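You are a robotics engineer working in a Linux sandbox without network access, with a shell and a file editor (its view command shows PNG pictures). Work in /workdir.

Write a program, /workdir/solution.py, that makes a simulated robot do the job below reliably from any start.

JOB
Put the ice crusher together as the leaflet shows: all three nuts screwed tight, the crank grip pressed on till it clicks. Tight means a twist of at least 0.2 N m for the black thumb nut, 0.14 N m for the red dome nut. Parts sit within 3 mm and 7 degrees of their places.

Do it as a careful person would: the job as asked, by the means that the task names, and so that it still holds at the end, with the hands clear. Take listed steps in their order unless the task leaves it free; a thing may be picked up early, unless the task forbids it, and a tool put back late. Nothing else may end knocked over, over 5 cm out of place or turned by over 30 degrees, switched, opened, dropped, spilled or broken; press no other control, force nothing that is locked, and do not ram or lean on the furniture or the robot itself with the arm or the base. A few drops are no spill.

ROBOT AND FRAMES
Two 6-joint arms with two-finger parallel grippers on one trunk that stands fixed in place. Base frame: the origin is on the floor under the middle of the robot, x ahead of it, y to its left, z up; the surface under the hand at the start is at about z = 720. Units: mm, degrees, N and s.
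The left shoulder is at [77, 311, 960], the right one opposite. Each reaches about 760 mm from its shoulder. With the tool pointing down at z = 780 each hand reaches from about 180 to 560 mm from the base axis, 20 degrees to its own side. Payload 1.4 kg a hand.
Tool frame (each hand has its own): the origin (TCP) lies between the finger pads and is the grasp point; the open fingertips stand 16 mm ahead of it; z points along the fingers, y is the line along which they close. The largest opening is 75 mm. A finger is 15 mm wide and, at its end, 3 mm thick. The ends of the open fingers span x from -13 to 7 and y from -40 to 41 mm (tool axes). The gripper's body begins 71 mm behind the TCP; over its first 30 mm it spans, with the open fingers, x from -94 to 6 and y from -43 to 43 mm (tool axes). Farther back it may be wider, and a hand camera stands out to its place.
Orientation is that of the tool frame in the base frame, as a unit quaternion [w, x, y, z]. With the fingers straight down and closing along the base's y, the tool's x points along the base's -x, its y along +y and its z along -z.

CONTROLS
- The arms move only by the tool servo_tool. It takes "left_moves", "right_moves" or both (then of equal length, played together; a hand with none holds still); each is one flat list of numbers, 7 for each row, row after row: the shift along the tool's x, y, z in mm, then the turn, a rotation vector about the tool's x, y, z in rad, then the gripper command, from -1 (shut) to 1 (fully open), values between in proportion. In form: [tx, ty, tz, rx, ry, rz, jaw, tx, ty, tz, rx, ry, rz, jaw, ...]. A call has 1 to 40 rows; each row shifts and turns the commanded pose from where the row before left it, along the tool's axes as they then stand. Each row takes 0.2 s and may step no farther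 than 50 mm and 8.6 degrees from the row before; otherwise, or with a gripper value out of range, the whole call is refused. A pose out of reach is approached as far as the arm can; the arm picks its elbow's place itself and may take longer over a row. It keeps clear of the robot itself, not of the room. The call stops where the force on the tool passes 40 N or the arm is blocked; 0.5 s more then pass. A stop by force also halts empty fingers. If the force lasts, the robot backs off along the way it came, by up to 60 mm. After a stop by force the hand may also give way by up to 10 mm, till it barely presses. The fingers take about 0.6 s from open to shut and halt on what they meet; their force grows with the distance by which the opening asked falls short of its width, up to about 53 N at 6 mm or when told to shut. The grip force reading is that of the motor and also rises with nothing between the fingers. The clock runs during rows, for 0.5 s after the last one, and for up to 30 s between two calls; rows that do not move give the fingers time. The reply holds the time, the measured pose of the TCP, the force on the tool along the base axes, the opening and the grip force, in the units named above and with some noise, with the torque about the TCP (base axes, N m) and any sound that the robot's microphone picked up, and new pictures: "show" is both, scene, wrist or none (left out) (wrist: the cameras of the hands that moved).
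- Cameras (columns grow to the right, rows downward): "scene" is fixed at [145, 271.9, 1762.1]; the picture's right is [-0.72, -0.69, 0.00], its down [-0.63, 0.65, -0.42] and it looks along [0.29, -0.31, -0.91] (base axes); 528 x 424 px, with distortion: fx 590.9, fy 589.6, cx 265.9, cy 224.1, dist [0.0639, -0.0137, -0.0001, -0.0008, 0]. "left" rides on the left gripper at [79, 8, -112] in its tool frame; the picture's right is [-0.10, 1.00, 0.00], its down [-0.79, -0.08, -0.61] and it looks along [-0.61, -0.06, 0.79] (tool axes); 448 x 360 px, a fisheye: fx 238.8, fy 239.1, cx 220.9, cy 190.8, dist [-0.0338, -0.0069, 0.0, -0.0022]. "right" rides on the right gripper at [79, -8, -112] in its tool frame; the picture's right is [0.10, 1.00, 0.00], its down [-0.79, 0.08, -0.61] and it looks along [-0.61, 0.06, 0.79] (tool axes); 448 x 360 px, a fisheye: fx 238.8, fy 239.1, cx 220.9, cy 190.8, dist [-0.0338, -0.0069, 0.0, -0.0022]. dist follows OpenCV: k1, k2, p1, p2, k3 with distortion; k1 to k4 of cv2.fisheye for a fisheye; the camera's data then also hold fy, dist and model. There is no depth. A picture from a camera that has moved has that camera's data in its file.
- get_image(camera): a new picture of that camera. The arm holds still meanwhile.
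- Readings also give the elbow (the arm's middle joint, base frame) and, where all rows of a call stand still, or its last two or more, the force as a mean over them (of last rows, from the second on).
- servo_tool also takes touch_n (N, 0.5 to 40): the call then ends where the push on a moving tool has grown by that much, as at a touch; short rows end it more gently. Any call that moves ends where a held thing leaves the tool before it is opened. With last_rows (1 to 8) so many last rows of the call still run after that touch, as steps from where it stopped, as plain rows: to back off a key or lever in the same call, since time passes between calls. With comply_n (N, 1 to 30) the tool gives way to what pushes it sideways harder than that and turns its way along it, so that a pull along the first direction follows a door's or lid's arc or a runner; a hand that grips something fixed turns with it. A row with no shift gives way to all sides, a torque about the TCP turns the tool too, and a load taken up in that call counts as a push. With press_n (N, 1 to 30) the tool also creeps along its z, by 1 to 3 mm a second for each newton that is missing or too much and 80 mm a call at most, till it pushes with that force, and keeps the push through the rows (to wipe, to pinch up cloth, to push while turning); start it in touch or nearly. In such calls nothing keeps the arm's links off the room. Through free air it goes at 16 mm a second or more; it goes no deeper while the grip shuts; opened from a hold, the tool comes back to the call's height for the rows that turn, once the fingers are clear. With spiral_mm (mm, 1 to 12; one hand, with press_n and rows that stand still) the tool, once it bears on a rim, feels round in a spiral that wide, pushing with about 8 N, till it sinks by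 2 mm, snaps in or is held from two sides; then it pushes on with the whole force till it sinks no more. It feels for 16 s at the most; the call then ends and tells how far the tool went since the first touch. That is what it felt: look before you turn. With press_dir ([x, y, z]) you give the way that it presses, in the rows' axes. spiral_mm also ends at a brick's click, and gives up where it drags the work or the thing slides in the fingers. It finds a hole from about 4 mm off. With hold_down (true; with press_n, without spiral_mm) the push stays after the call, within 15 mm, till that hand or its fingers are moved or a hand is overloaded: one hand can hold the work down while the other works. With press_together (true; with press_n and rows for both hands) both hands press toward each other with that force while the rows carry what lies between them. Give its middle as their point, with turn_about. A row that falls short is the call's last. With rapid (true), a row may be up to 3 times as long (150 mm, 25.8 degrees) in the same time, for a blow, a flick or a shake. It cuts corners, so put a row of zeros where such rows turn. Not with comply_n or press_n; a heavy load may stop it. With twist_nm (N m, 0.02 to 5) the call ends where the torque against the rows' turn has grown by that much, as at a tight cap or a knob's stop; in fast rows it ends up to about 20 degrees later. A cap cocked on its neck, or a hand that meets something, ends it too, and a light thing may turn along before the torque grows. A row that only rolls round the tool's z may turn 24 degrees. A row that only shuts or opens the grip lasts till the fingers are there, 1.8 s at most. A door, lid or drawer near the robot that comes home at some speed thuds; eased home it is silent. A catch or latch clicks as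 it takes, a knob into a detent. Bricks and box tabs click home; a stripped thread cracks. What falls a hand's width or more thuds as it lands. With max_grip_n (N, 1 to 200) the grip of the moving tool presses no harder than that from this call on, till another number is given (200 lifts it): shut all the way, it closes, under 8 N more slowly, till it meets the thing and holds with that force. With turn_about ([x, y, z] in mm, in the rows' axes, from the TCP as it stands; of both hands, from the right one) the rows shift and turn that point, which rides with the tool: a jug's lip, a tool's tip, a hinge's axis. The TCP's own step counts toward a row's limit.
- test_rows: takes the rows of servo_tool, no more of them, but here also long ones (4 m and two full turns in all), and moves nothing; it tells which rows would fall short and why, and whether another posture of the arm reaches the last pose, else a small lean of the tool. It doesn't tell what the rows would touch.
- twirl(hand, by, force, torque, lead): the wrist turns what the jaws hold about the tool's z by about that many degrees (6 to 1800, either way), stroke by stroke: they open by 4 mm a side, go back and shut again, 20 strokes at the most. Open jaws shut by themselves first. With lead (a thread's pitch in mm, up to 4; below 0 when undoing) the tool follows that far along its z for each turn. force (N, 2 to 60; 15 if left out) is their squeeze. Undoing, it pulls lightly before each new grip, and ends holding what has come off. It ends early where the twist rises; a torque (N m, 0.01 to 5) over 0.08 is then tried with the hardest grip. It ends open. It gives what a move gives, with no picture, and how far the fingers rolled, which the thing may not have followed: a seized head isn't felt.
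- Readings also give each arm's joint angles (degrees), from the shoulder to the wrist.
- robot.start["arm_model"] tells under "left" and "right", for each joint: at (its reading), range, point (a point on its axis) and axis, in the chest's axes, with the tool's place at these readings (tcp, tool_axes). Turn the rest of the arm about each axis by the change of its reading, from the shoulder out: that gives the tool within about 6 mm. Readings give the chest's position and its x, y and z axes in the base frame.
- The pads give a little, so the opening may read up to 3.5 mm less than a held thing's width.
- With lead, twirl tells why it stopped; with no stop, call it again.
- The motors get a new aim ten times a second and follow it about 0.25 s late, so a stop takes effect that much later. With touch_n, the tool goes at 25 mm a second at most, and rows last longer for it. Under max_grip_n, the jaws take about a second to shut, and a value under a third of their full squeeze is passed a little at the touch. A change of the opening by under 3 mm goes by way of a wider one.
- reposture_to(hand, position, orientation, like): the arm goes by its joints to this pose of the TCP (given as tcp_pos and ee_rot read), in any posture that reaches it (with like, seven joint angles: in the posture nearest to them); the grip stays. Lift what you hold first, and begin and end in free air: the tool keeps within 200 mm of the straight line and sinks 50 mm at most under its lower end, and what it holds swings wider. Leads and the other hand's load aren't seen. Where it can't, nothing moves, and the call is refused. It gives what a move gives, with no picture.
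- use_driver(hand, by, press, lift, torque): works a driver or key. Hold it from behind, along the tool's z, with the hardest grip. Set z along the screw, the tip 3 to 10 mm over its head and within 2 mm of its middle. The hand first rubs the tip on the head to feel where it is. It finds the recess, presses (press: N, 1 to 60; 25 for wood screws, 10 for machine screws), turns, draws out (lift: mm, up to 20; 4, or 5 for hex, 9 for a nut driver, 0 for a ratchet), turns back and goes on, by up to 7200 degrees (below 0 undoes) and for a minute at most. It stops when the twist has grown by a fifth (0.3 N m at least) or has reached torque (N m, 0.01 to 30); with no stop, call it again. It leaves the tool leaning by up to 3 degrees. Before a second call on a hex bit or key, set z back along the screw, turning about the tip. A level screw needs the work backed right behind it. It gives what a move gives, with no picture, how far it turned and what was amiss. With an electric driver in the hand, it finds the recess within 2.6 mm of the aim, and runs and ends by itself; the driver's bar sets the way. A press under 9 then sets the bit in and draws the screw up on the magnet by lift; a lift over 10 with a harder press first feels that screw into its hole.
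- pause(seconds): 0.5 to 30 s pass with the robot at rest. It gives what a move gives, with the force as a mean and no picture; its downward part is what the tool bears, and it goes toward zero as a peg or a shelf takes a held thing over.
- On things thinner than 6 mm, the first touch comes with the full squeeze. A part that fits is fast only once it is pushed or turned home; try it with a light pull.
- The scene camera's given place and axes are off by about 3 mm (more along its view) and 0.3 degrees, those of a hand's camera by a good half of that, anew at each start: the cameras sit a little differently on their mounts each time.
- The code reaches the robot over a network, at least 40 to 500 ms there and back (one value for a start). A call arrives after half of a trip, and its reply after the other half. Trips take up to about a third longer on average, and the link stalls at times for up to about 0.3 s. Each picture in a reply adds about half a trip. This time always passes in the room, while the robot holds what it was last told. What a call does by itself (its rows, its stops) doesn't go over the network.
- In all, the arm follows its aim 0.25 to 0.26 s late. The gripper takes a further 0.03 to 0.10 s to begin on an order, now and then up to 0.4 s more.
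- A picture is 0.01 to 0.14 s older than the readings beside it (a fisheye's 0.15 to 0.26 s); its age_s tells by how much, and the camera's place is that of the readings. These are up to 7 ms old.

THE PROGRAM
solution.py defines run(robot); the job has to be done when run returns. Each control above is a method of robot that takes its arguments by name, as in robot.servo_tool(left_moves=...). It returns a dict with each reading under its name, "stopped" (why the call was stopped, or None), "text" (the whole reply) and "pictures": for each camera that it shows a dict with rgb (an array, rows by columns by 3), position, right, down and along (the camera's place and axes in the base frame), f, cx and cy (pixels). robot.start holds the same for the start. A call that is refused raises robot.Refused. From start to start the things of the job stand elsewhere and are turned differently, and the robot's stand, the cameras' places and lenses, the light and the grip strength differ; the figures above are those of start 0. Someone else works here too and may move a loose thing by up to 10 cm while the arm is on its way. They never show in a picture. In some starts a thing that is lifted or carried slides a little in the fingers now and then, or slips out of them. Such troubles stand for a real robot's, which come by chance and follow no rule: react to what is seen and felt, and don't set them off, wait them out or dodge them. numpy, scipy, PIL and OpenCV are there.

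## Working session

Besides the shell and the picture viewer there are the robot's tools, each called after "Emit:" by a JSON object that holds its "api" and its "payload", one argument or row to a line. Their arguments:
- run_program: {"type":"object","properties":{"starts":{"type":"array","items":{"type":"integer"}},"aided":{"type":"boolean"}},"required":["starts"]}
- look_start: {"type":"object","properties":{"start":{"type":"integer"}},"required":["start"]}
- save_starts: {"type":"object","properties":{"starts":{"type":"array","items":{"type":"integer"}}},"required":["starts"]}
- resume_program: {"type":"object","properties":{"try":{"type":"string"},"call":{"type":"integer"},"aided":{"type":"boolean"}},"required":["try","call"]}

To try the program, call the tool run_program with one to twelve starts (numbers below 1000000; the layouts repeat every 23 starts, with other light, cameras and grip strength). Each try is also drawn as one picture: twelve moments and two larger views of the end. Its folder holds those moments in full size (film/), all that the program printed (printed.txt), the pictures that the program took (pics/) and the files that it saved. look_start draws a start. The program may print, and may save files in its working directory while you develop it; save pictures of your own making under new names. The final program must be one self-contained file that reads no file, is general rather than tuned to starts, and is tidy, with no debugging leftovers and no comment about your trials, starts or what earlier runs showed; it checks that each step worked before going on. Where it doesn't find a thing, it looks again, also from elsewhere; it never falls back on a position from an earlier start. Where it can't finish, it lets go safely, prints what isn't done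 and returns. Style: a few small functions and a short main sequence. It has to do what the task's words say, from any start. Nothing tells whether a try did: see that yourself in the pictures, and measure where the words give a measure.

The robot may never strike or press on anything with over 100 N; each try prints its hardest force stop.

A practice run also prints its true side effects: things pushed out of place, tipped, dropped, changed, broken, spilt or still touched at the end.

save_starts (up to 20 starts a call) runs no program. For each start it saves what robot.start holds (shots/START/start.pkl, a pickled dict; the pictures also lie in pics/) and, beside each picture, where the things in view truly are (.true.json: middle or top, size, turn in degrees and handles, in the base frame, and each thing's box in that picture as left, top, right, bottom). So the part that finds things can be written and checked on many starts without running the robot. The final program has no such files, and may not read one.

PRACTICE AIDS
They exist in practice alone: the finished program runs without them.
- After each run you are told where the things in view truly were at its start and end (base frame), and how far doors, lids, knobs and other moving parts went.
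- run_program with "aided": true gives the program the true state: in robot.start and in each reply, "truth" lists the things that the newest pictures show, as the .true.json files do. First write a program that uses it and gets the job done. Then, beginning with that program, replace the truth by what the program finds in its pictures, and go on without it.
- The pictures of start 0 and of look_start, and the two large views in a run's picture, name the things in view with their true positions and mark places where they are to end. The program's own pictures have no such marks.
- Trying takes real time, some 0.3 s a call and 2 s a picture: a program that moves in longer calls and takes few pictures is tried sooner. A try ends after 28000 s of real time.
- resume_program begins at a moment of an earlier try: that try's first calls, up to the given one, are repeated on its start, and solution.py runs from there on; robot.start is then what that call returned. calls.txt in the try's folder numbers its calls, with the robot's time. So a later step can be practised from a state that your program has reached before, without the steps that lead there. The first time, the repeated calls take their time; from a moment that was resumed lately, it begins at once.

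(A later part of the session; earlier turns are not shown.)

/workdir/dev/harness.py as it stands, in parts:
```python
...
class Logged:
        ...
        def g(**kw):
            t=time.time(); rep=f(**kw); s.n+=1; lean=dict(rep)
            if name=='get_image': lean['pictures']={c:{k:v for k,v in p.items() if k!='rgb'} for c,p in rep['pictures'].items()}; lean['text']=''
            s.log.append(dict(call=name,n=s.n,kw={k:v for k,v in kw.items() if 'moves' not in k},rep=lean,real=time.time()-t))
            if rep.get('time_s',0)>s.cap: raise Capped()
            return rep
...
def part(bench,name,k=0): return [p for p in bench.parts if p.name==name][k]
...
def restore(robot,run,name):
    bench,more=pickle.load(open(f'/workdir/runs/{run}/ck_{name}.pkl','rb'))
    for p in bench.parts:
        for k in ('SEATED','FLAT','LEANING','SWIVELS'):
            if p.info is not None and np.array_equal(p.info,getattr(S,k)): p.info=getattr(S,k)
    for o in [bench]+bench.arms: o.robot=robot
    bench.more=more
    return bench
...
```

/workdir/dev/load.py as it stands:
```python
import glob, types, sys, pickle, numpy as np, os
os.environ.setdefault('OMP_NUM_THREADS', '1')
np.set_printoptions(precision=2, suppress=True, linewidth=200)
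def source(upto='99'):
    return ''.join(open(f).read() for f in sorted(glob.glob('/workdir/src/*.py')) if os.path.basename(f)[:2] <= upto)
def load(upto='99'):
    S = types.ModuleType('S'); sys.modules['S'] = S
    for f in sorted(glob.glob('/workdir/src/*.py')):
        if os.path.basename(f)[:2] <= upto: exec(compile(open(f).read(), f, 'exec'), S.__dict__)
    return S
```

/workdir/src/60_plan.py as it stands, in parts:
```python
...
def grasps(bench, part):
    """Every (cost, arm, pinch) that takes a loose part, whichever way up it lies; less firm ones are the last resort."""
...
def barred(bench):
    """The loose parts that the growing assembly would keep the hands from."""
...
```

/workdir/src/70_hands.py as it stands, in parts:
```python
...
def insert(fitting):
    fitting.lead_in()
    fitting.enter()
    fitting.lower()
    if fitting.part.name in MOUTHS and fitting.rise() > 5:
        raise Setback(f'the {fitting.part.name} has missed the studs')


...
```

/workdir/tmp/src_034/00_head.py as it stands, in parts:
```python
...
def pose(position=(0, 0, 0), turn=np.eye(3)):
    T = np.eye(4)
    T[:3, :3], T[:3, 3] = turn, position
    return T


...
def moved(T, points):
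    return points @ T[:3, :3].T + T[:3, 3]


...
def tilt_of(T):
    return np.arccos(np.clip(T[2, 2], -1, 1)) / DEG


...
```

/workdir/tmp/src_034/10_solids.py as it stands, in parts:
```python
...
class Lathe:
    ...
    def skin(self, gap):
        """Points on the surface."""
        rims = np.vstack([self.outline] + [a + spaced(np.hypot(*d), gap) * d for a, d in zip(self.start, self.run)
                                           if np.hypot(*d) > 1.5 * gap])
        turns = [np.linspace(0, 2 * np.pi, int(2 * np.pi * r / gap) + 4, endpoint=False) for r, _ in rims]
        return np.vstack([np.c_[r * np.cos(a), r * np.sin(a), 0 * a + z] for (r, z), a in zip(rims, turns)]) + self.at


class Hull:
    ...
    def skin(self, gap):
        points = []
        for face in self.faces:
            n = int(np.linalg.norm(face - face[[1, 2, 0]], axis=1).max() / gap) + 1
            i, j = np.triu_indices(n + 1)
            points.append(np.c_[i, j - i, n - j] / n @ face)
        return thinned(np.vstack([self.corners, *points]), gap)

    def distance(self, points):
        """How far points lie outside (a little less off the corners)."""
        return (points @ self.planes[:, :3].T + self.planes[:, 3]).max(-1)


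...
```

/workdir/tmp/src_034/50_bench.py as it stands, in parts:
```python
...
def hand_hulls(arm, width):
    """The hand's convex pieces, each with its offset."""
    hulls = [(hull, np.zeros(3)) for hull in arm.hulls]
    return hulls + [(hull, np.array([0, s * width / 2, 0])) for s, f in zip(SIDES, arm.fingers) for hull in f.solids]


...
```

```bash
cd /workdir && for s in 23 24 27 28 31 32 34 35 37 39 45; do echo "# $s"; sed -n '/^== 11/,$p' runs/035_start$s/dev.txt | grep -E "read_crank|take|glance" | cut -c1-150; done; grep -h "  !" runs/035_*/dev.txt | cut -c1-170 | sed -E 's/c[0-9]+//' | sort | uniq -c | sort -rn | head -20; grep -B3 -A3 "40 N\|force" runs/035_start37/dev.txt | cut -c1-200 | head -20
```

```text
# 23
  look c852 t1931 read_crank<mount r crank sup 0.39 d[0.1 0.0 0.2 -0.0 -0.2 -8.8] err[0.8 0.4 -0.5] tilt 2/4 yaw 1 st 0.52[0.8 1.0]
 take grip c852 t1931 left pitch 30 at [585.9 121.3 720.0] q [-19.  60.  69.  21.  -0.  -4.]
  look c857 t1946 glance l grip sup 0.73 d[0.5 0.4 -0.0 -0.0 0.0 -0.0] err[-0.7 0.8 -0.0] tilt 0/0
  look c859 t1948 glance l grip sup 0.66 d[-1.4 0.2 -0.0 0.0 0.0 -0.0] err[-0.5 2.2 -0.0] tilt 0/0
  look c865 t1957 take l grip sup 0.70 d[0.1 0.1 0.2 0.0 0.0 0.0] err[-0.7 0.6 -0.2] tilt 0/1
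  look c913 t2061 read_crank<align r crank sup 0.32 d[0.1 0.0 0.1 -0.0 -0.0 -1.7] err[0.7 0.2 0.1] tilt 2/2 yaw 1 st 0.54[0.9 0.3]
  look c918 t2074 glance l grip sup 0.57 d[-1.2 0.1 0.0 -0.0 -0.1 0.0] err[0.9 1.9 0.1] tilt 2/2
  look c920 t2076 glance l grip sup 0.67 d[-1.1 -0.0 0.1 -0.0 -0.1 0.0] err[0.7 1.9 0.1] tilt 2/2
  look c932 t2102 read_crank<align r crank sup 0.40 d[0.2 0.1 0.2 -0.1 -0.2 0.1] err[0.4 -1.6 0.4] tilt 2/2 yaw 1 st 0.56[1.2 -0.0]
# 24
  look c855 t1856 read_crank<mount r crank sup 0.26 d[0.1 0.1 0.0 -0.0 0.1 -0.9] err[3.2 -1.0 -1.1] tilt 2/4 yaw -2 st 0.47[1.1 0.3]
  look c860 t1869 read_crank<mount l crank sup 0.31 d[0.1 0.0 -0.1 -0.0 0.1 -0.4] err[2.0 -3.3 0.3] tilt 2/2 yaw 1 st 0.46[1.2 -0.6]
 take grip c860 t1869 left pitch 42 at [408.6 41.6 729.0] q [-42.  38. 116.  -4.  26. -34.]
  look c863 t1876 glance l grip sup 0.55 d[0.4 0.7 -0.0 0.0 0.0 -0.0] err[2.3 -0.8 -0.0] tilt 0/0
  look c865 t1879 glance l grip sup 0.41 d[0.1 1.4 0.0 0.0 -0.0 0.0] err[3.8 -0.9 0.0] tilt 0/0
  look c869 t1884 take l grip sup 0.62 d[0.0 -0.0 0.7 0.0 0.0 0.0] err[4.3 -0.0 -0.6] tilt 1/0
  look c920 t1986 read_crank<align r crank sup 0.35 d[0.2 -0.1 0.3 -0.1 -0.1 -0.1] err[2.0 -1.6 0.4] tilt 2/2 yaw 1 st 0.51[1.1 -0.5]
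  look c925 t1999 glance l grip sup 0.54 d[-1.2 -0.1 -0.1 0.0 -0.1 -0.0] err[2.1 -1.0 0.3] tilt 2/2
  look c928 t2003 glance l grip sup 0.68 d[-1.0 0.1 0.0 -0.0 -0.0 -0.0] err[2.2 -1.2 0.5] tilt 2/2
  look c946 t2035 read_crank<align r crank sup 0.22 d[0.1 0.1 0.1 -0.1 -0.2 0.7] err[1.2 -1.8 0.3] tilt 2/2 yaw 2 st 0.50[0.9 -0.2]
# 27
  look c958 t2301 read_crank<mount l crank sup 0.41 d[0.1 0.2 -0.2 -0.1 0.0 -2.8] err[0.4 -1.2 -1.4] tilt 2/4 yaw -2 st 0.54[-1.0 -1.0]
 take grip c958 t2301 left pitch 28 at [200.5 116.2 720.0] q [-28.  35. 133.  25. -24. -58.]
  look c961 t2314 glance l grip sup 0.69 d[0.6 0.4 0.0 -0.0 0.0 0.0] err[-2.1 -3.4 0.0] tilt 0/0
  look c964 t2318 glance l grip sup 0.72 d[-0.3 -0.0 0.0 0.0 -0.0 0.0] err[-2.1 -3.1 0.0] tilt 0/0
  look c968 t2325 take l grip sup 0.64 d[0.5 -0.6 0.0 0.0 0.0 0.0] err[-2.3 -3.0 0.5] tilt 0/0
  look c976 t2343 glance l grip sup 0.78 d[0.5 -0.6 0.0 0.0 0.0 0.0] err[-2.0 -2.6 0.0] tilt 0/0
 take grip c976 t2343 left pitch 15 at [294.0 37.4 729.0] q [-50.  29. 121.  12.   0.  -7.]
  look c979 t2351 glance l grip sup 0.76 d[-0.4 -1.2 -0.0 0.0 -0.0 -0.0] err[-1.0 -2.0 -0.0] tilt 0/0
  look c981 t2354 glance l grip sup 0.79 d[-0.3 -0.0 -0.0 0.0 -0.0 0.0] err[-0.7 -2.2 -0.0] tilt 0/0
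  look c985 t2361 take l grip sup 0.71 d[-0.3 0.3 0.3 -0.0 -0.0 0.0] err[-0.9 -1.1 -0.2] tilt 0/1
  look c1002 t2394 read_crank<align l crank sup 0.39 d[0.5 0.2 -0.3 -0.1 0.4 -0.4] err[-0.1 -1.8 -0.9] tilt 2/3 yaw -1 st 0.56[-0.9 -1.5]
# 28
  look c953 t2227 read_crank<mount r crank sup 0.42 d[-0.0 -0.0 -0.0 0.1 -0.0 -7.9] err[2.3 -1.3 -1.1] tilt 2/4 yaw 2 st 0.49[0.6 -1.1]
 take grip c953 t2227 right pitch 30 at [309.4 85.5 729.0] q [ 60.  39. 106.   1.  -2.  -3.]
  look c956 t2235 glance r grip sup 0.81 d[1.1 1.9 0.0 -0.0 -0.0 -0.0] err[1.4 -1.6 0.0] tilt 0/0
  look c958 t2238 glance r grip sup 0.80 d[0.0 0.7 0.0 -0.0 0.0 0.0] err[2.0 -1.6 0.0] tilt 0/0
  look c962 t2244 take r grip sup 0.70 d[0.2 -0.0 0.4 -0.0 0.0 0.0] err[1.6 -1.6 0.2] tilt 0/0
  look c981 t2281 read_crank<align l crank sup 0.47 d[0.1 -0.0 0.0 0.1 -0.0 0.5] err[1.6 -2.0 -0.3] tilt 2/3 yaw 1 st 0.54[0.6 -1.4]
  look c986 t2295 glance r grip sup 0.68 d[0.1 -0.4 -0.1 0.0 -0.0 -0.0] err[1.6 -3.2 -0.4] tilt 2/3
  look c989 t2299 glance r grip sup 0.76 d[0.0 -0.3 0.1 0.1 -0.0 -0.0] err[1.6 -3.2 -0.3] tilt 2/3
  look c1001 t2325 read_crank<align l crank sup 0.46 d[0.1 -0.1 0.0 0.1 -0.1 -0.5] err[2.2 -2.0 -0.3] tilt 2/3 yaw 0 st 0.55[0.6 -1.3]
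# 31
  look c1398 t3178 read_crank<mount r crank sup 0.42 d[0.1 0.0 0.2 -0.0 -0.2 -2.7] err[15.2 16.6 -0.8] tilt 2/4 yaw 1 st 0.41[14.7 16.2]
 take grip c1398 t3178 right pitch 30 at [583.1 -138.2 720.0] q [17. 49. 89.  7. -2.  2.]
  look c1401 t3187 glance r grip sup 0.73 d[0.7 -0.5 -0.0 -0.0 -0.0 -0.0] err[14.3 19.6 -0.0] tilt 0/0
  look c1403 t3189 glance r grip sup 0.71 d[0.8 -0.1 -0.0 -0.0 0.0 0.0] err[13.7 19.1 -0.0] tilt 0/0
  look c1407 t3195 take r grip sup 0.72 d[-0.1 -0.1 -0.2 -0.0 0.0 -0.0] err[14.8 18.3 0.0] tilt 1/0
  look c1426 t3228 read_crank<align r crank sup 0.29 d[-0.1 0.1 -0.1 0.0 0.1 0.3] err[16.1 16.6 -0.5] tilt 2/2 yaw 1 st 0.41[15.2 16.7]
  look c1431 t3242 glance l grip sup 0.68 d[0.3 0.0 0.3 0.0 0.1 0.0] err[15.3 17.1 0.0] tilt 2/2
  look c1436 t3248 glance l grip sup 0.64 d[0.3 -0.2 0.4 0.0 0.0 0.0] err[15.1 17.2 0.2] tilt 2/2
  look c1454 t3280 read_crank<align r crank sup 0.31 d[-0.0 -0.0 -0.1 0.0 0.1 -0.4] err[16.0 16.2 -0.4] tilt 2/3 yaw 1 st 0.40[15.6 16.5]
# 32
  look c868 t2069 read_crank<mount l crank sup 0.44 d[-0.0 -0.0 -0.1 0.1 0.0 -0.6] err[3.6 -0.4 -1.4] tilt 2/4 yaw 3 st 0.49[0.5 0.3]
 take grip c868 t2069 right pitch 30 at [243.3 212.2 720.0] q [ 69.  55.  78.  17.  12. -16.]
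  look c874 t2090 glance r grip sup 0.66 d[-0.7 0.5 0.0 -0.0 0.0 -0.0] err[2.8 2.9 0.0] tilt 0/0
  look c876 t2092 glance r grip sup 0.63 d[-0.2 -0.1 0.0 -0.0 0.0 -0.0] err[2.8 3.1 0.0] tilt 0/0
  look c883 t2103 take r grip sup 0.75 d[-0.3 0.0 1.2 -0.0 -0.0 0.0] err[2.6 3.1 0.3] tilt 0/1
  look c903 t2143 read_crank<align l crank sup 0.45 d[0.1 -0.1 -0.0 0.2 -0.0 0.4] err[2.2 -0.1 -0.4] tilt 2/3 yaw 0 st 0.48[0.7 0.1]
  look c908 t2156 glance r grip sup 0.67 d[0.0 -0.4 -0.1 0.1 -0.0 -0.0] err[2.3 0.2 -0.4] tilt 2/3
  look c910 t2159 glance r grip sup 0.75 d[-0.2 -0.4 0.0 0.1 0.0 -0.0] err[2.5 0.3 -0.3] tilt 2/2
  look c922 t2184 read_crank<align l crank sup 0.40 d[0.1 -0.0 -0.0 0.1 -0.0 -0.3] err[1.7 -0.6 -0.4] tilt 2/3 yaw 1 st 0.47[0.6 -0.0]
# 34
  look c1065 t2188 read_crank<mount r crank sup 0.04 d[-0.0 0.0 -0.0 -0.0 0.0 7.6] err[8.6 -1.5 -1.4] tilt 2/5 yaw -19 st 0.40[-4.9 -2.7]
 take grip c1065 t2188 left pitch 30 at [332.0 -97.4 720.0] q [-55.  45. 100.   4.  -4.   6.]
  look c1070 t2205 glance l grip sup 0.80 d[1.0 0.1 -0.0 -0.0 0.0 -0.0] err[-3.9 -2.4 -0.0] tilt 0/0
  look c1072 t2207 glance l grip sup 0.78 d[0.3 0.2 0.0 -0.0 -0.0 0.0] err[-3.7 -2.6 0.0] tilt 0/0
  look c1076 t2212 take l grip sup 0.74 d[-0.1 -0.2 0.3 0.0 -0.0 0.0] err[-3.3 -3.2 0.3] tilt 0/0
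  look c1096 t2245 read_crank<align l crank sup 0.36 d[0.3 0.3 -0.3 -0.1 0.2 -1.1] err[-0.6 -2.4 -0.8] tilt 2/3 yaw -0 st 0.51[-4.3 -2.7]
  look c1099 t2251 glance l grip sup 0.66 d[-0.4 -0.2 -0.0 0.1 -0.0 0.0] err[-0.7 -1.9 -0.4] tilt 2/2
  look c1101 t2253 glance l grip sup 0.68 d[-0.5 -0.4 0.1 0.1 0.0 0.0] err[-0.9 -1.9 -0.3] tilt 2/2
  look c1111 t2268 read_crank<align l crank sup 0.31 d[0.2 0.2 -0.2 -0.1 0.0 -0.2] err[-1.5 -2.9 -0.5] tilt 2/3 yaw -0 st 0.52[-4.1 -2.2]
# 35
  look c915 t1978 read_crank<mount r crank sup 0.41 d[0.2 0.1 -0.1 -0.1 -0.1 9.8] err[4.1 1.8 -1.2] tilt 2/4 yaw -1 st 0.55[2.2 2.2]
 take grip c915 t1978 left pitch 30 at [278.2 -129.1 729.2] q [-62.  43. 100.   6.  -1.  -4.]
  look c920 t1995 glance l grip sup 0.79 d[0.2 2.7 0.2 -0.4 2.6 -0.0] err[5.3 -2.6 0.4] tilt 0/2
  look c922 t1997 glance l grip sup 0.77 d[-0.1 -0.1 0.2 0.4 -0.9 0.0] err[5.2 -2.4 0.4] tilt 0/1
  look c926 t2003 take l grip sup 0.72 d[-0.2 -0.4 0.1 0.0 -0.0 0.0] err[6.0 -2.9 0.6] tilt 0/1
  look c946 t2040 read_crank<align r crank sup 0.48 d[0.3 0.1 0.1 -0.1 -0.2 1.3] err[2.3 -0.1 0.2] tilt 2/2 yaw 2 st 0.59[2.2 1.8]
  look c951 t2053 glance l grip sup 0.74 d[-1.5 1.2 -0.1 -0.1 -0.1 -0.0] err[1.4 1.4 0.1] tilt 2/2
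  look c953 t2055 glance l grip sup 0.70 d[-1.7 1.5 -0.1 -0.1 -0.1 -0.0] err[1.7 1.6 0.1] tilt 2/2
  look c966 t2081 read_crank<align r crank sup 0.45 d[0.2 0.1 0.2 -0.1 -0.2 1.5] err[2.0 0.0 0.1] tilt 2/2 yaw 2 st 0.59[2.1 1.6]
# 37
  look c905 t1966 read_crank<mount r crank sup 0.34 d[0.1 0.2 -0.2 -0.1 0.1 23.4] err[4.7 -2.4 -1.4] tilt 2/4 yaw -4 st 0.42[1.4 -2.3]
 take grip c905 t1966 right pitch 42 at [544.9 -107.6 729.0] q [ 15.  50.  88.  12.  36. -49.]
  look c908 t1973 glance r grip sup 0.46 d[-0.5 -0.9 -0.0 0.0 0.0 0.0] err[-1.0 -4.1 -0.0] tilt 0/0
  look c910 t1976 glance r grip sup 0.55 d[-0.2 0.3 0.0 0.0 0.0 0.0] err[-0.7 -3.9 0.0] tilt 0/0
  look c914 t1981 take r grip sup 0.45 d[-0.1 0.2 0.4 -0.0 -0.0 -0.0] err[-0.4 -2.1 -0.4] tilt 0/0
  look c936 t2020 read_crank<align r crank sup 0.32 d[0.2 0.1 -0.0 -0.1 -0.1 0.6] err[3.1 -3.0 -0.2] tilt 2/2 yaw -1 st 0.44[1.3 -2.7]
  look c941 t2034 glance l grip sup 0.69 d[-0.7 -0.4 0.0 -0.1 -0.0 -0.0] err[4.2 -2.1 0.0] tilt 2/2
  look c943 t2036 glance l grip sup 0.76 d[-0.8 -0.6 0.1 0.0 -0.0 -0.0] err[4.1 -1.9 0.1] tilt 2/2
  look c955 t2059 read_crank<align r crank sup 0.26 d[0.2 0.1 0.1 -0.1 -0.1 1.2] err[2.9 -4.1 -0.1] tilt 2/2 yaw -2 st 0.45[1.2 -2.5]
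# 39
  look c981 t2309 read_crank<mount l crank sup 0.53 d[0.2 -0.1 0.2 0.0 -0.3 -4.0] err[1.1 -4.0 -0.6] tilt 2/4 yaw 1 st 0.60[1.8 -4.3]
 take grip c981 t2309 left pitch 42 at [277.6 -191.2 729.2] q [-65.  49.  93.  -3.  -5.   9.]
  look c984 t2318 glance l grip sup 0.82 d[-0.1 2.3 0.9 -0.7 -1.3 0.0] err[-1.1 -0.1 1.1] tilt 0/0
  look c986 t2320 glance l grip sup 0.65 d[-0.6 -0.4 0.3 0.1 -1.2 0.0] err[-1.2 -0.7 0.4] tilt 0/1
  look c990 t2326 take l grip sup 0.40 d[-0.0 -0.0 0.6 -0.0 0.0 0.0] err[-0.8 -1.6 1.0] tilt 0/1
  look c1014 t2378 read_crank<align r crank sup 0.41 d[0.3 -0.0 -0.1 0.1 0.1 0.1] err[1.7 -2.6 -0.4] tilt 2/3 yaw -0 st 0.59[1.5 -4.0]
  look c1017 t2384 glance r grip sup 0.68 d[0.1 -0.5 -0.1 -0.0 -0.0 -0.0] err[1.5 -3.1 -0.3] tilt 2/2
  look c1019 t2386 glance r grip sup 0.72 d[0.1 -0.5 -0.0 0.0 -0.0 -0.0] err[1.5 -3.0 -0.2] tilt 2/2
  look c1035 t2413 read_crank<align r crank sup 0.38 d[0.1 -0.1 -0.1 0.1 -0.0 0.1] err[1.1 -2.9 -0.3] tilt 2/2 yaw 0 st 0.56[1.4 -3.6]
# 45
  look c918 t1964 read_crank<mount l crank sup 0.49 d[-0.1 0.2 -0.2 -0.1 -0.1 6.0] err[3.5 -1.8 -1.2] tilt 2/4 yaw -0 st 0.58[1.4 -1.2]
 take grip c918 t1964 right pitch 52 at [275.5 124.9 729.2] q [ 60.  41. 125. -39.  11. -14.]
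  look c923 t1979 glance r grip sup 0.74 d[1.1 0.3 0.9 -5.1 -1.2 -0.0] err[1.6 -3.4 1.2] tilt 0/1
  look c925 t1982 glance r grip sup 0.66 d[1.0 -0.0 0.9 0.1 1.7 0.0] err[2.1 -2.4 1.0] tilt 0/2
  look c929 t1987 take r grip sup 0.55 d[0.4 0.0 1.1 0.0 0.0 0.0] err[2.7 0.0 0.6] tilt 2/2
  look c1000 t2130 read_crank<align l crank sup 0.40 d[0.2 0.1 -0.1 -0.1 0.2 -0.1] err[1.8 -1.0 -0.4] tilt 2/2 yaw 0 st 0.59[1.5 -0.9]
      9   ! lean  heard: snap
      5   ! follow  right hand out of reach, approached as far as the arm can: row 1 (row 1: the arm would meet the robot's body; 
      2   ! follow  heard: snap
      1   ! open_to  right hand out of reach, approached as far as the arm can: row 1 (row 1: the arm can't take that pose from thi
      1   ! open_to  left hand out of reach, approached as far as the arm can: row 1 (row 1: the arm can't take that pose from this
      1   ! follow  stopped in row 5 (right hand): the force on the tool passed its limit at 40 N (the readings are from after the
      1   ! follow  right hand out of reach, approached as far as the arm can: row 32 (row 32: the arm would meet the robot's body
      1   ! follow  right hand out of reach, approached as far as the arm can: row 2 (row 2: the arm would meet the robot's body; 
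      1   ! follow  left hand out of reach, approached as far as the arm can: row 3 (row 3: the arm would meet the robot's body; s
      1   ! follow  left hand out of reach, approached as far as the arm can: row 20 (row 20: joint 4 at its end (1 is at the shou
 take nut c235 t471 right pitch 82 at [602.5 -17.6 733.0] q [ 22.  72.  50.  27.  35. -47.]
  look c238 t479 glance r nut sup 0.41 d[-0.8 -1.7 2.9 -2.9 3.5 -0.0] err[3.2 -5.1 -0.7] tilt 90/89
  look c240 t481 glance r nut sup 0.33 d[-0.9 2.6 0.6 -3.2 -0.7 -0.0] err[8.1 -10.3 3.5] tilt 90/86
  ! follow c241 stopped in row 5 (right hand): the force on the tool passed its limit at 40 N (the readings are from after the
  look c244 t487 take r nut sup 0.35 d[0.7 -1.1 -1.3 0.0 0.0 -0.0] err[11.6 -3.8 -4.1] tilt 92/85
  width 14.5
 set_down nut c244 t487 [303.2 15.7 750.9] pitch 15
```

```bash
cd /workdir && grep -n "crank" runs/035_start38/dev.txt | cut -c1-200 | head -20
```

```text
11: survey c44 t95 stand 3 cup 1 housing 1 bush 2 ring 1 rotor 2 hopper 3 nut 2 nut 4 (tilt 0/160) lid 5 crank 3 dome 2 grip 3
12:  scores stand 0.58 housing 0.56 lid 0.67 hopper 0.79 bush 0.46 dome 0.68 grip 0.59 nut 0.57 ring 0.78 cup 0.78 crank 0.70 rotor 0.37
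14: take crank c44 t95 left pitch 30 at [474.6 42.6 729.0] q [-31.  47.  96.   8.  -3.   4.]
15:  look c49 t110 glance l crank sup 0.85 d[-0.2 2.2 0.0 0.0 0.0 -0.1] err[-1.7 0.7 0.0] tilt 0/0 yaw -0
16:  look c51 t112 glance l crank sup 0.77 d[0.2 0.2 0.0 0.0 0.0 -0.3] err[-1.9 0.7 0.0] tilt 0/0 yaw -1
17:  look c57 t120 take l crank sup 0.53 d[0.5 -0.4 0.4 0.0 0.3 -0.0] err[-1.9 1.2 0.9] tilt 1/0 yaw 0
19: set_down crank c57 t120 [407.1 -11.7 746.1] pitch 30
20:  look c60 t125 set_down l crank sup 0.62 d[0.6 -0.1 0.5 -0.2 0.1 0.0] err[-3.0 2.4 0.7] tilt 1/1 yaw 0
21:  look c65 t132 glance l crank sup 0.85 d[-1.1 -0.8 0.1 -1.7 1.6 1.1] err[-3.7 0.8 -0.7] tilt 0/2 yaw 1
305:== 9 crank c876 t1730 cpu 103
309: rake crank c884 t1746 [408.8 -13.0 729.0]
310:Setback: no hand can take the crank.
312: search crank c891 t1760
316: detect crank True c904 t1787 [409.6 -14.4 729.0] tilt 0 best 0.77
320: rake crank c910 t1800 [409.6 -14.4 729.0]
321:Setback: no hand can take the crank.
323: search crank c917 t1813
327: detect crank True c930 t1839 [410.1 -15.2 729.0] tilt 0 best 0.78
331: rake crank c938 t1858 [410.1 -15.2 729.0]
332:Setback: no hand can take the crank.
```

View /workdir/runs/035_start38/film.png

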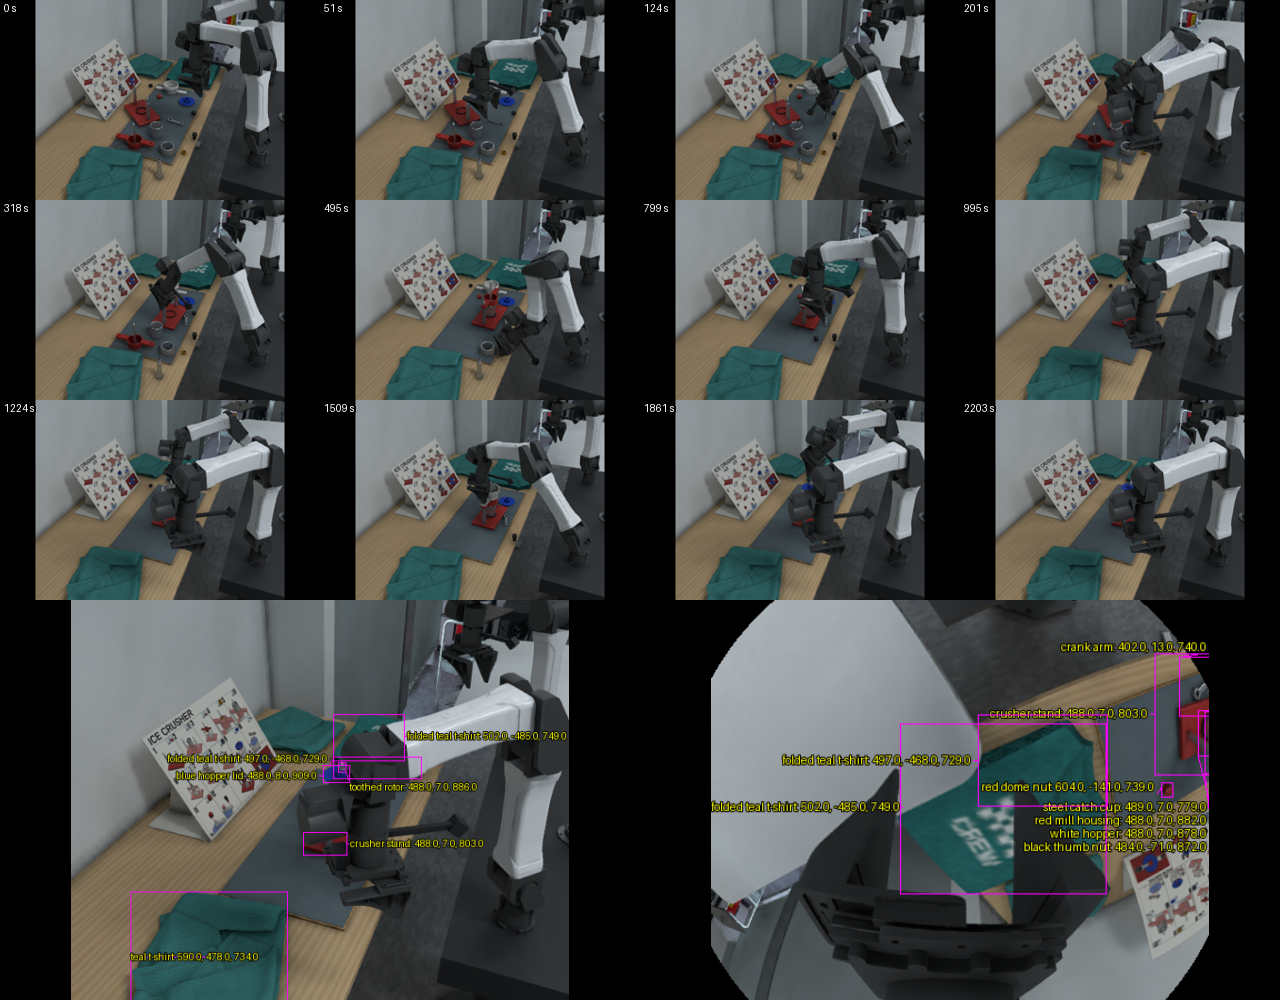

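```bash
cd /workdir && cat > tmp/c38.py <<'E'
import sys; sys.path.insert(0,'/workdir/dev')
from harness import *
for k in (1,9):
    b=restore(None,'035_start38',k); p=b.part('crank')
    print(k,p.T[:3,3],b.part('stand').T[:3,3],[(round(c,1),a.side,round(180-tilt_of(G))) for c,a,G in grasps(b,p)][:5],[x.name for x in barred(b)] if k==1 else '')
E
python3 tmp/c38.py; sed -n '/^== 5/,/^== 6/p' runs/035_start31/dev.txt | cut -c1-150 | head -50; sed -n '/^== 6/,/does not go/p' runs/035_start31/dev.txt | cut -c1-150 | grep -v "sunk\|scan c" | head -50
```

```text
1 [408.81 -12.99 729.  ] [486.36   7.23 729.06] [] ['crank']
9 [408.81 -12.99 729.  ] [486.44   4.94 729.29] [] 
== 5 hopper c364 t821 cpu 114
 take hopper c364 t821 right pitch 15 at [257.8 -272.8 729.0] q [ 11.   2. 151.  17. -14.  70.]
  look c367 t828 glance r hopper sup 0.88 d[0.1 -0.6 0.0 -0.0 -0.0 0.3] err[19.4 7.7 0.0] tilt 0/0 yaw 2
  look c370 t831 glance r hopper sup 0.85 d[-0.4 -0.2 0.0 -0.0 -0.1 0.0] err[18.9 7.9 0.0] tilt 0/0 yaw 2
  look c374 t837 take r hopper sup 0.79 d[0.9 0.7 -0.8 -0.4 -0.3 0.0] err[18.0 9.7 1.8] tilt 1/1 yaw 2
  width 2.1
  look c377 t845 look<approach r hopper sup 0.43 d[0.9 0.7 -1.0 -0.2 -0.2 -0.2] err[14.3 12.7 -0.4] tilt 0/1 yaw 2 st 0.33[14.2 16.1]
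  q [33. 24. 67. 70. -1.  1.]
  look c385 t857 look<hover r hopper sup 0.46 d[0.6 0.7 -0.9 -0.2 -0.2 -0.3] err[14.2 13.3 0.3] tilt 1/0 yaw 1 st 0.20[13.9 15.8]
   land c391 [-2.9 0.1 -2.9 0.2] rise -0.1 h inf
   scan c392 [-1.8 0.3 -2.5 1.9] rise -0.8 h -0.6
   scan c393 [-2.0 -0.4 -2.2 -0.1] rise -0.8 h -0.8
   scan c394 [-1.8 0.1 -2.2 0.9] rise -1.3 h -1.2
   sunk c395 [-2.1 -0.5 -2.5 0.3] rise -2.2 h -2.2
   scan c396 [-1.7 -0.8 -1.9 -0.5] rise -1.9 h -1.9
   sunk c397 [-2.0 -0.2 -2.4 0.5] rise -3.0 h -3.1
   scan c398 [-1.2 -0.5 -1.6 0.1] rise -2.1 h -2.2
   sunk c399 [-1.9 0.3 -2.3 1.2] rise -3.3 h -3.5
   scan c400 [-1.4 -0.8 -1.4 -0.9] rise -2.7 h -3.0
   sunk c401 [-2.0 0.3 -2.1 0.5] rise -3.3 h -3.7
   scan c402 [-0.2 -0.4 -0.6 0.4] rise -4.0 h -3.8
   sunk c403 [-0.6 -0.0 -1.2 1.2] rise -5.3 h -5.2
   -> True (3, 0)
   lower c405 [2.5 -0.7 1.4 1.7] rise -4.4 h -3.7
   lower c407 [2.3 -1.1 1.2 1.3] rise -4.6 h -3.9
   lower c409 [2.6 -0.9 1.4 1.8] rise -4.9 h -4.3
   lower c411 [2.7 -1.1 1.3 2.0] rise -5.2 h -4.6
   lowered 17.3
Setback: the hopper has missed the studs.
 set_down hopper c414 t932 [267.2 -30.1 804.3] pitch 0
  look c417 t937 set_down r hopper sup 0.50 d[-2.1 1.1 -0.9 0.4 1.9 0.0] err[11.8 11.4 -2.4] tilt 21/17 yaw 3
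  look c422 t944 glance r hopper sup 0.82 d[-11.0 -1.3 -0.3 -0.9 -1.1 0.1] err[13.6 10.9 -0.3] tilt 0/1 yaw 2
  look c427 t958 glance l stand sup 0.55 d[-0.9 2.1 0.0 0.0 -0.0 2.5] err[16.1 15.2 -0.5] tilt 0/0
 search hopper c427 t958
  look c432 t971 look_over r
  look c435 t975 look_over r
  look c440 t988 look_over l
 detect hopper True c440 t988 [306.4 -56.9 729.0] tilt 0 best 0.86
 take hopper c440 t988 right pitch 30 at [306.4 -56.9 729.0] q [ 39.  16. 138.  -7.  10. -18.]
  look c445 t1005 glance r hopper sup 0.82 d[0.1 -0.4 0.0 0.0 0.0 0.0] err[14.0 11.0 0.0] tilt 0/0 yaw 2
  look c447 t1007 glance r hopper sup 0.79 d[-0.1 0.0 0.0 0.0 0.1 0.1] err[14.0 11.0 0.0] tilt 0/0 yaw 2
  look c451 t1012 take r hopper sup 0.71 d[0.1 0.1 0.4 -0.2 0.3 -0.0] err[13.7 10.2 0.9] tilt 0/1 yaw 2
  width 3.6
  look c454 t1019 look<approach r hopper sup 0.61 d[0.1 -0.2 0.4 -0.1 0.2 -0.0] err[13.6 13.0 -0.7] tilt 1/0 yaw 2 st 0.40[14.3 15.5]
  q [22.  8. 90. 48. -3.  2.]
  look c461 t1030 look<hover r hopper sup 0.65 d[0.1 -0.0 0.4 -0.1 0.3 -0.0] err[14.1 15.0 -0.2] tilt 1/0 yaw 1 st 0.25[13.8 15.3]
   land c464 [-1.4 -0.3 -1.4 -0.2] rise -1.0 h inf
   scan c465 [-1.3 0.4 -1.2 0.1] rise -1.2 h -0.2
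   scan c466 [-0.9 -1.3 -1.1 -0.4] rise -1.3 h -0.3
   scan c467 [-0.6 0.9 -0.5 0.6] rise -1.3 h -0.2
== 6 nut c476 t1068 cpu 122
 take nut c476 t1068 right pitch 117 at [196.1 -15.9 732.4] q [ 51.  45. 113.  31.  25.  58.]
  look c479 t1076 glance r nut sup 0.31 d[-0.5 0.1 -0.2 -2.0 1.5 -0.0] err[15.9 5.7 4.9] tilt 0/87
  look c481 t1078 glance r nut sup 0.17 d[-0.2 0.3 0.8 -1.3 2.1 0.0] err[15.1 5.7 5.1] tilt 0/86
  look c486 t1085 take r nut sup 0.30 d[0.6 0.0 -0.6 -0.0 0.0 -0.0] err[14.9 6.5 5.0] tilt 1/86
  width 23.6
 set_down nut c486 t1085 [304.3 -77.8 749.4] pitch 30
  look c489 t1090 set_down r nut sup 0.28 d[-0.6 0.1 -0.7 -0.0 -0.0 -0.0] err[14.3 13.3 4.9] tilt 2/88
  look c494 t1097 glance r nut sup 0.24 d[1.6 3.3 -0.9 -0.2 -0.0 -0.0] err[16.0 12.5 8.8] tilt 0/90
 take nut c494 t1097 right pitch 48 at [307.8 -74.8 741.5] q [ 40.  18. 160. -44.  12. -13.]
  look c497 t1107 glance r nut sup 0.52 d[-0.4 -1.4 2.4 -2.8 -1.0 0.0] err[14.4 10.9 4.5] tilt 0/87
  look c501 t1112 glance r nut sup 0.46 d[-0.1 -1.0 -1.0 5.8 -1.2 -0.0] err[13.8 10.1 3.8] tilt 0/93
  look c506 t1119 take r nut sup 0.31 d[1.0 -2.3 0.5 0.1 0.0 0.0] err[11.4 3.8 2.4] tilt 1/94
  width 22.7
 set_down nut c506 t1119 [307.9 -76.8 749.7] pitch 30
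  look c509 t1127 set_down r nut sup 0.27 d[0.4 1.3 -0.5 -0.0 0.0 -0.0] err[17.6 11.9 6.5] tilt 77/17
  look c514 t1134 glance r nut sup 0.34 d[-0.5 1.7 0.0 -0.0 -0.0 0.0] err[17.2 12.4 -5.5] tilt 90/0
 take nut c514 t1134 right pitch 15 at [302.2 -79.6 729.0] q [ 46.  24. 133.   4.  -0.   3.]
  look c517 t1141 glance r nut sup 0.42 d[-0.7 -0.8 -0.0 0.0 -0.0 -0.0] err[16.1 12.5 -5.5] tilt 90/0
  look c519 t1144 glance r nut sup 0.46 d[-0.2 2.1 0.0 -0.0 0.0 -0.0] err[17.8 13.7 -5.5] tilt 90/0
  look c523 t1150 take r nut sup 0.40 d[-0.0 0.0 -0.2 -0.0 0.0 -0.0] err[18.0 13.4 -4.6] tilt 90/0
  width 25.0
  look c526 t1158 look<approach r nut sup 0.29 d[0.3 0.1 -0.0 0.0 0.0 0.0] err[18.1 16.9 -3.5] tilt 89/0 st 0.44[14.8 15.4]
  q [31. 42. 60. 59. -0. -2.]
  look c529 t1161 look<hover r nut sup 0.36 d[0.0 0.0 -0.2 -0.0 0.0 -0.0] err[18.1 16.9 -2.9] tilt 90/0 st 0.42[15.1 14.6]
   land c531 [-4.0 -0.3] rise 0.2 h inf
   -> False (3, 0)
  look c542 t1193 look<hover r nut sup 0.38 d[-0.0 0.1 -0.2 -0.0 0.0 -0.0] err[17.8 16.9 -3.3] tilt 90/0 st 0.40[14.9 14.5]
   land c545 [-5.6 0.4] rise 0.1 h -0.4
   -> False (5.5, 0)
  look c556 t1226 look<hover r nut sup 0.38 d[-0.2 0.1 -0.2 -0.0 0.0 -0.0] err[17.8 16.6 -3.5] tilt 90/0 st 0.42[14.9 14.5]
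   land c559 [-3.4 1.3] rise 0.2 h -0.0
   -> False (3, 1.5)
  look c573 t1264 look<hover r nut sup 0.39 d[-0.3 0.0 -0.1 -0.0 0.0 -0.0] err[17.7 16.9 -3.5] tilt 90/0 st 0.41[14.8 14.5]
   land c579 [-2.2 -0.6] rise 0.2 h 0.0
   -> False (3, -1.5)
  look c591 t1306 look<hover r nut sup 0.37 d[0.0 -0.0 -0.3 -0.0 0.0 -0.0] err[17.5 16.6 -3.0] tilt 89/0 st 0.41[13.9 14.3]
   land c593 [-0.4 1.0] rise 0.2 h -0.0
   -> False (0, 0)
  look c604 t1338 look<hover r nut sup 0.38 d[0.0 0.0 -0.1 -0.0 0.0 -0.0] err[18.0 16.7 -3.4] tilt 90/0 st 0.39[13.8 14.4]
   land c610 [-7.7 2.4] rise -3.2 h -4.2
   -> False (5.5, 2.5)
  look c618 t1363 look<hover r nut sup 0.32 d[0.2 -0.0 -0.3 -0.0 0.0 -0.0] err[17.8 16.3 -2.8] tilt 89/0 st 0.41[13.8 14.8]
   land c620 [-5.3 -1.3] rise 0.6 h -0.2
   -> False (5.5, -2.5)
  look c634 t1398 look<hover r nut sup 0.40 d[0.0 0.1 -0.1 -0.0 0.0 -0.0] err[17.1 16.5 -2.7] tilt 89/0 st 0.41[13.9 14.3]
   land c640 [-8.5 -0.9] rise -3.8 h -5.2
   -> False (8, 0)
Setback: the nut does not go on.
```

```bash
cd /workdir && cat > tmp/chest.py <<'E'
import sys,glob; sys.path.insert(0,'/workdir/dev')
from harness import *
b=restore(None,'035_start38',1); ch=b.chest.skin[b.chest.skin[:,0]>120]
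def gaps(arm,rep):
    s=arm.side; T=pose(rep[s+'_tcp_pos'],Rotation.from_quat(np.roll(rep[s+'_ee_rot'],-1)).as_matrix())
    if T[0,3]>300: return None
    P=moved(inv(T),ch); g=[h.distance(P-o).min() for h,o in hand_hulls(arm,rep[s+'_width'])]
    return np.array([g[0],g[1],g[2],g[3],min(g[4:])]),T
for d in sorted(glob.glob('runs/03[1345]_*/log.pkl')):
    L=pickle.load(open(d,'rb')); best=None
    for e in L:
        if e['call']!='servo_tool': continue
        for a in b.arms:
            hit=[l for l in e['rep']['text'].split('\n') if a.side+' hand out of reach' in l and 'body' in l]
            if e['rep'][a.side+'_tcp_pos'][0]>260 and not hit or e['rep'][a.side+'_tcp_pos'][2]>950 and not hit: continue
            r=gaps(a,e['rep'])
            if hit: print(d[5:17],'HIT',e['n'],a.side[0],None if r is None else r[0].round(),np.round(e['rep'][a.side+'_tcp_pos']),np.round(e['rep'][a.side+'_joint angles']))
            elif r and (best is None or r[0].min()<best[0].min()): best=r[0],e['n'],r[1][:3,3]
    if best and best[0].min()<22: print(d[5:17],'  ok',best[1],best[0].round(),best[2].round())
E
python3 tmp/chest.py; sed -n '/^== 0/,/^== 1/p' runs/035_start31/dev.txt | grep -v look_over | cut -c1-150 | head -40
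```

```text
031_start17/   ok 362 [32. 48. 30. 17. 31.] [ 187. -352.  749.]
031_start3/l HIT 351 r [134. 161. 180. 132.  81.] [ 169. -360.  964.] [-30. -41.   0. 134.  70.  91.   5.]
031_start3/l HIT 420 r [133. 159. 177. 130.  81.] [ 170. -361.  962.] [-30. -40.   0. 134.  69.  91.   5.]
031_start3/l HIT 486 r [133. 160. 177. 131.  82.] [ 170. -362.  962.] [-30. -40.   0. 134.  69.  91.   5.]
031_start3/l HIT 558 r [132. 159. 176. 130.  81.] [ 170. -361.  962.] [-29. -40.   0. 134.  69.  91.   5.]
031_start3/l HIT 574 r [166. 189. 227. 200.  84.] [ 146. -310.  962.] [ -8. -29.   0. 131.  82.  90.  -0.]
031_start3/l HIT 638 r [132. 159. 176. 130.  80.] [ 171. -361.  962.] [-29. -40.   0. 134.  69.  91.   5.]
031_start4/l   ok 615 [28. 56. 24. 10. 30.] [ 185. -222.  734.]
031_start5/l HIT 141 r [ 23.  45.  80. 110.  17.] [240. 237. 789.] [ 64.  56.   0.  73.  22.  50. -68.]
031_start5/l   ok 138 [ 25.  48.  79. 114.  19.] [239. 233. 789.]
031_start8/l   ok 50 [11. 34. 13. 13. 10.] [164.  -1. 739.]
033_start18/   ok 749 [20. 31. 70. 64. 15.] [228.  26. 757.]
033_start20/   ok 664 [17. 32. 60. 54. 14.] [ 221. -266.  771.]
033_start3/l HIT 231 r [65. 86. 47. 31. 67.] [ 257. -342.  844.] [ -7. -24.   0. 157.  20.  96.   1.]
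033_start6/l   ok 700 [57. 70. 34. 12. 57.] [ 203. -289.  735.]
033_start7/l HIT 41 r [151. 176. 212. 152.  83.] [ 165. -307.  968.] [ -2. -41.   0. 133.  75.  93.   8.]
033_start7/l HIT 43 r [149. 174. 209. 147.  83.] [ 164. -307.  968.] [ -3. -42.   0. 133.  75.  93.   9.]
033_start7/l   ok 560 [32. 42. 66. 60. 22.] [ 243. -315.  771.]
034_start1/l HIT 269 r [110. 129. 159. 110.  77.] [ 234. -270.  936.] [  9. -29.   0. 136.  55.  90.   2.]
034_start1/l HIT 271 r [111. 127. 134. 118. 109.] [ 249. -265.  957.] [ 10. -40.   0. 138.  49.  90.   3.]
034_start1/l HIT 273 r [111. 127. 133. 118. 109.] [ 249. -264.  957.] [ 10. -40.   0. 138.  49.  90.   3.]
034_start2/l HIT 270 r None [368.  71. 765.] [ 65.  49.   0. 116. -37. 140.  13.]
034_start3/l   ok 93 [29. 72. 26. 11. 34.] [ 228. -404.  755.]
034_start7/l HIT 41 r [146. 170. 207. 159.  75.] [ 173. -322.  950.] [ -9. -32.   0. 134.  72.  91.  -4.]
034_start7/l HIT 262 r [120. 142. 165. 121.  80.] [ 216. -248.  953.] [ 18. -34.   0. 134.  60.  89.  -2.]
034_start7/l HIT 264 r [121. 143. 164. 122.  82.] [ 217. -248.  956.] [ 18. -35.   0. 134.  60.  89.  -2.]
034_start7/l HIT 266 r [138. 166. 199. 133.  91.] [ 168. -260.  981.] [ 18. -50.   0. 134.  72.  90.   6.]
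034_start7/l HIT 447 r [161. 184. 222. 187.  80.] [ 159. -294.  958.] [  6. -31.   0. 132.  78.  91.  -1.]
034_start7/l HIT 449 r [149. 172. 209. 185.  82.] [ 152. -321.  963.] [ -2. -41.   0. 134.  77.  94.  -6.]
034_start7/l HIT 451 r [150. 173. 210. 186.  81.] [ 152. -320.  963.] [ -2. -41.   0. 134.  77.  94.  -6.]
034_start7/l HIT 473 r [47. 71. 86. 48. 48.] [ 228. -274.  822.] [  5.  -2.   0. 145.  35.  89.  12.]
034_start7/l HIT 475 r [48. 72. 85. 48. 48.] [ 229. -275.  822.] [  5.  -2.   0. 145.  35.  89.  12.]
034_start7/l HIT 477 r [46. 70. 87. 49. 47.] [ 227. -276.  823.] [  5.  -2.   0. 145.  35.  89.  12.]
034_start7/l HIT 488 r [165. 188. 225. 191.  84.] [ 154. -313.  962.] [ -6. -33.   0. 132.  79.  91.  -3.]
034_start7/l HIT 490 r [171. 196. 232. 155.  88.] [ 145. -339.  974.] [-33. -40.   0. 131.  80.  85.  -1.]
034_start7/l HIT 492 r [137. 163. 178. 139.  94.] [ 160. -354.  989.] [-34. -56.   0. 134.  72.  85.  -5.]
034_start7/l HIT 515 r [48. 68. 84. 47. 49.] [ 224. -271.  818.] [  7.  -1.   0. 146.  34.  89.  10.]
034_start8/l   ok 300 [ 19.  44.  76. 121.  18.] [ 211. -140.  758.]
034_start9/l HIT 364 r [108. 129. 147. 109.  83.] [ 240. -271.  940.] [  7. -31.   0. 136.  53.  87.  -3.]
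034_start9/l HIT 366 r [107. 129. 147. 109.  85.] [ 241. -271.  940.] [  7. -31.   0. 136.  53.  87.  -2.]
034_start9/l HIT 368 r [107. 128. 147. 109.  85.] [ 241. -271.  940.] [  7. -31.   0. 136.  53.  87.  -2.]
034_start9/l HIT 444 r [108. 131. 153. 109.  88.] [ 238. -273.  940.] [  7. -32.   0. 136.  54.  89.   3.]
034_start9/l HIT 446 r [108. 131. 153. 110.  89.] [ 239. -272.  941.] [  8. -32.   0. 136.  54.  89.   2.]
034_start9/l HIT 448 r [110. 129. 152. 111.  95.] [ 242. -277.  947.] [  7. -34.   0. 136.  53.  90.   0.]
034_start9/l   ok 37 [31. 70. 32. 26. 20.] [248.  -2. 773.]
035_start23/   ok 671 [28. 38. 77. 70. 22.] [ 234. -170.  757.]
035_start27/   ok 377 [20. 55. 18.  4. 15.] [244.  -6. 771.]
035_start28/   ok 138 [ 22.  45.  80. 129.  18.] [236. 239. 774.]
035_start31/ HIT 45 r [15. 45. 55. 57.  6.] [188. -22. 790.] [ 44.  30.   0. 125.  28.  63.  71.]
035_start31/ HIT 48 r [11. 44. 46. 47.  7.] [185. -19. 778.] [ 45.  32.   0. 125.  26.  63.  73.]
035_start31/ HIT 50 r [11. 44. 46. 47.  7.] [185. -18. 778.] [ 45.  32.   0. 125.  25.  63.  73.]
035_start31/ HIT 111 r [ 9. 41. 45. 49.  8.] [182. -14. 779.] [ 46.  32.   0. 125.  26.  64.  73.]
035_start31/ HIT 113 r [ 9. 41. 45. 48.  7.] [182. -14. 779.] [ 46.  32.   0. 125.  26.  64.  73.]
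035_start31/ HIT 998 l [ 18.  39.  73. 103.  15.] [ 213. -141.  767.] [ 58.  48.   0.  96.  18.  39. -69.]
035_start31/   ok 108 [12. 41. 48. 51.  7.] [182. -15. 782.]
035_start32/   ok 454 [21. 33. 66. 58. 16.] [230.  44. 758.]
035_start37/ HIT 248 r [ 76. 111.  22.  10.  77.] [296.  30. 778.] [ 54.  36.   0. 106.  23.  99.  40.]
035_start37/ HIT 249 r [ 76. 111.  21.   9.  77.] [296.  31. 777.] [ 54.  36.   0. 106.  23.  98.  40.]
== 0 cup c44 t104 cpu 28
 take nut c44 t104 right pitch 28 at [184.4 -15.1 720.0] q [ 49.  39. 126.  15.  27.  77.]
  ! follow c45 right hand out of reach, approached as far as the arm can: row 32 (row 32: the arm would meet the robot's body
  look c47 t140 glance r nut sup 0.61 d[-0.1 0.1 -0.0 0.0 -0.0 0.0] err[11.6 5.0 -0.5] tilt 0/0
  ! follow c48 right hand out of reach, approached as far as the arm can: row 2 (row 2: the arm would meet the robot's body; 
  look c49 t142 glance r nut sup 0.63 d[-0.9 -0.3 0.0 0.0 -0.0 0.0] err[11.9 5.8 -0.5] tilt 0/0
  ! follow c50 right hand out of reach, approached as far as the arm can: row 1 (row 1: the arm would meet the robot's body; 
Setback: the fingers missed the nut.
  look c56 t152 glance r stand sup 0.38 d[-0.1 0.8 -0.0 0.0 0.0 -0.5] err[15.5 15.4 -0.5] tilt 0/0
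 search nut c56 t152
 detect nut False c67 t176 [184.9 -14.2 720.0] tilt 0 best 0.24
 detect nut True c89 t220 [184.8 -13.0 720.0] tilt 0 best 0.55
 detect nut True c94 t234 [184.9 -13.2 720.0] tilt 0 best 0.50
 search cup c94 t234
 detect cup True c105 t256 [437.9 142.4 729.0] tilt 0 best 0.84
 take nut c105 t256 right pitch 28 at [184.9 -13.2 720.0] q [ 49.  40. 126.  15.  28.  77.]
  look c110 t298 glance r nut sup 0.66 d[-1.7 0.6 0.0 -0.0 -0.0 0.0] err[13.5 7.6 -0.5] tilt 0/0
  ! follow c111 right hand out of reach, approached as far as the arm can: row 1 (row 1: the arm would meet the robot's body; 
  look c112 t300 glance r nut sup 0.68 d[-0.4 -0.2 0.0 0.0 -0.0 0.0] err[13.6 8.0 -0.5] tilt 0/0
  ! follow c113 right hand out of reach, approached as far as the arm can: row 1 (row 1: the arm would meet the robot's body; 
Setback: the fingers missed the nut.
  look c121 t312 glance r stand sup 0.40 d[-0.3 -0.1 -0.0 -0.0 0.0 -0.3] err[15.6 15.7 -0.5] tilt 0/0
 search nut c121 t312
 detect nut True c132 t336 [184.7 -13.5 720.0] tilt 0 best 0.43
 detect nut True c137 t351 [196.1 -15.9 732.4] tilt 89 best 0.45
 search cup c137 t351
 detect cup True c148 t373 [437.7 142.1 729.0] tilt 0 best 0.83
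 take cup c148 t373 right pitch 30 at [437.7 142.1 729.0] q [52. 54. 69. 22. -4.  6.]
  look c153 t396 glance r cup sup 0.74 d[1.0 -0.1 -0.0 -0.0 -0.0 -0.0] err[10.0 11.4 -0.0] tilt 0/0
  look c157 t401 glance r cup sup 0.59 d[0.4 -3.2 -0.0 0.0 0.0 -0.0] err[7.4 13.4 -0.0] tilt 0/0
  look c163 t410 take r cup sup 0.44 d[-1.4 -0.5 0.8 0.1 -0.1 0.0] err[8.9 15.6 -2.7] tilt 1/0
  width 56.5
  look c166 t417 look<approach r cup sup 0.47 d[-0.9 -0.2 0.9 -0.1 -0.0 0.0] err[14.5 13.8 1.2] tilt 2/1 st 0.38[15.9 15.8]
  q [ 26.  17. 119.  10.   4.  -7.]
  look c170 t422 look<hover r cup sup 0.52 d[-1.1 -0.4 0.8 -0.0 -0.1 0.0] err[14.6 14.0 0.4] tilt 1/0 st 0.39[15.8 15.5]
   land c175 [-3.9 -0.1] rise -3.3 h inf
   sunk c176 [-3.4 0.6] rise -5.9 h -2.6
   -> True (3, 0)
   lowered 1.7
  look c180 t441 check_seat<release r cup sup 0.72 d[-0.4 0.1 0.1 0.5 0.2 -0.0] err[14.8 15.1 0.1] tilt 0/1 st 0.48[15.7 15.7]
```

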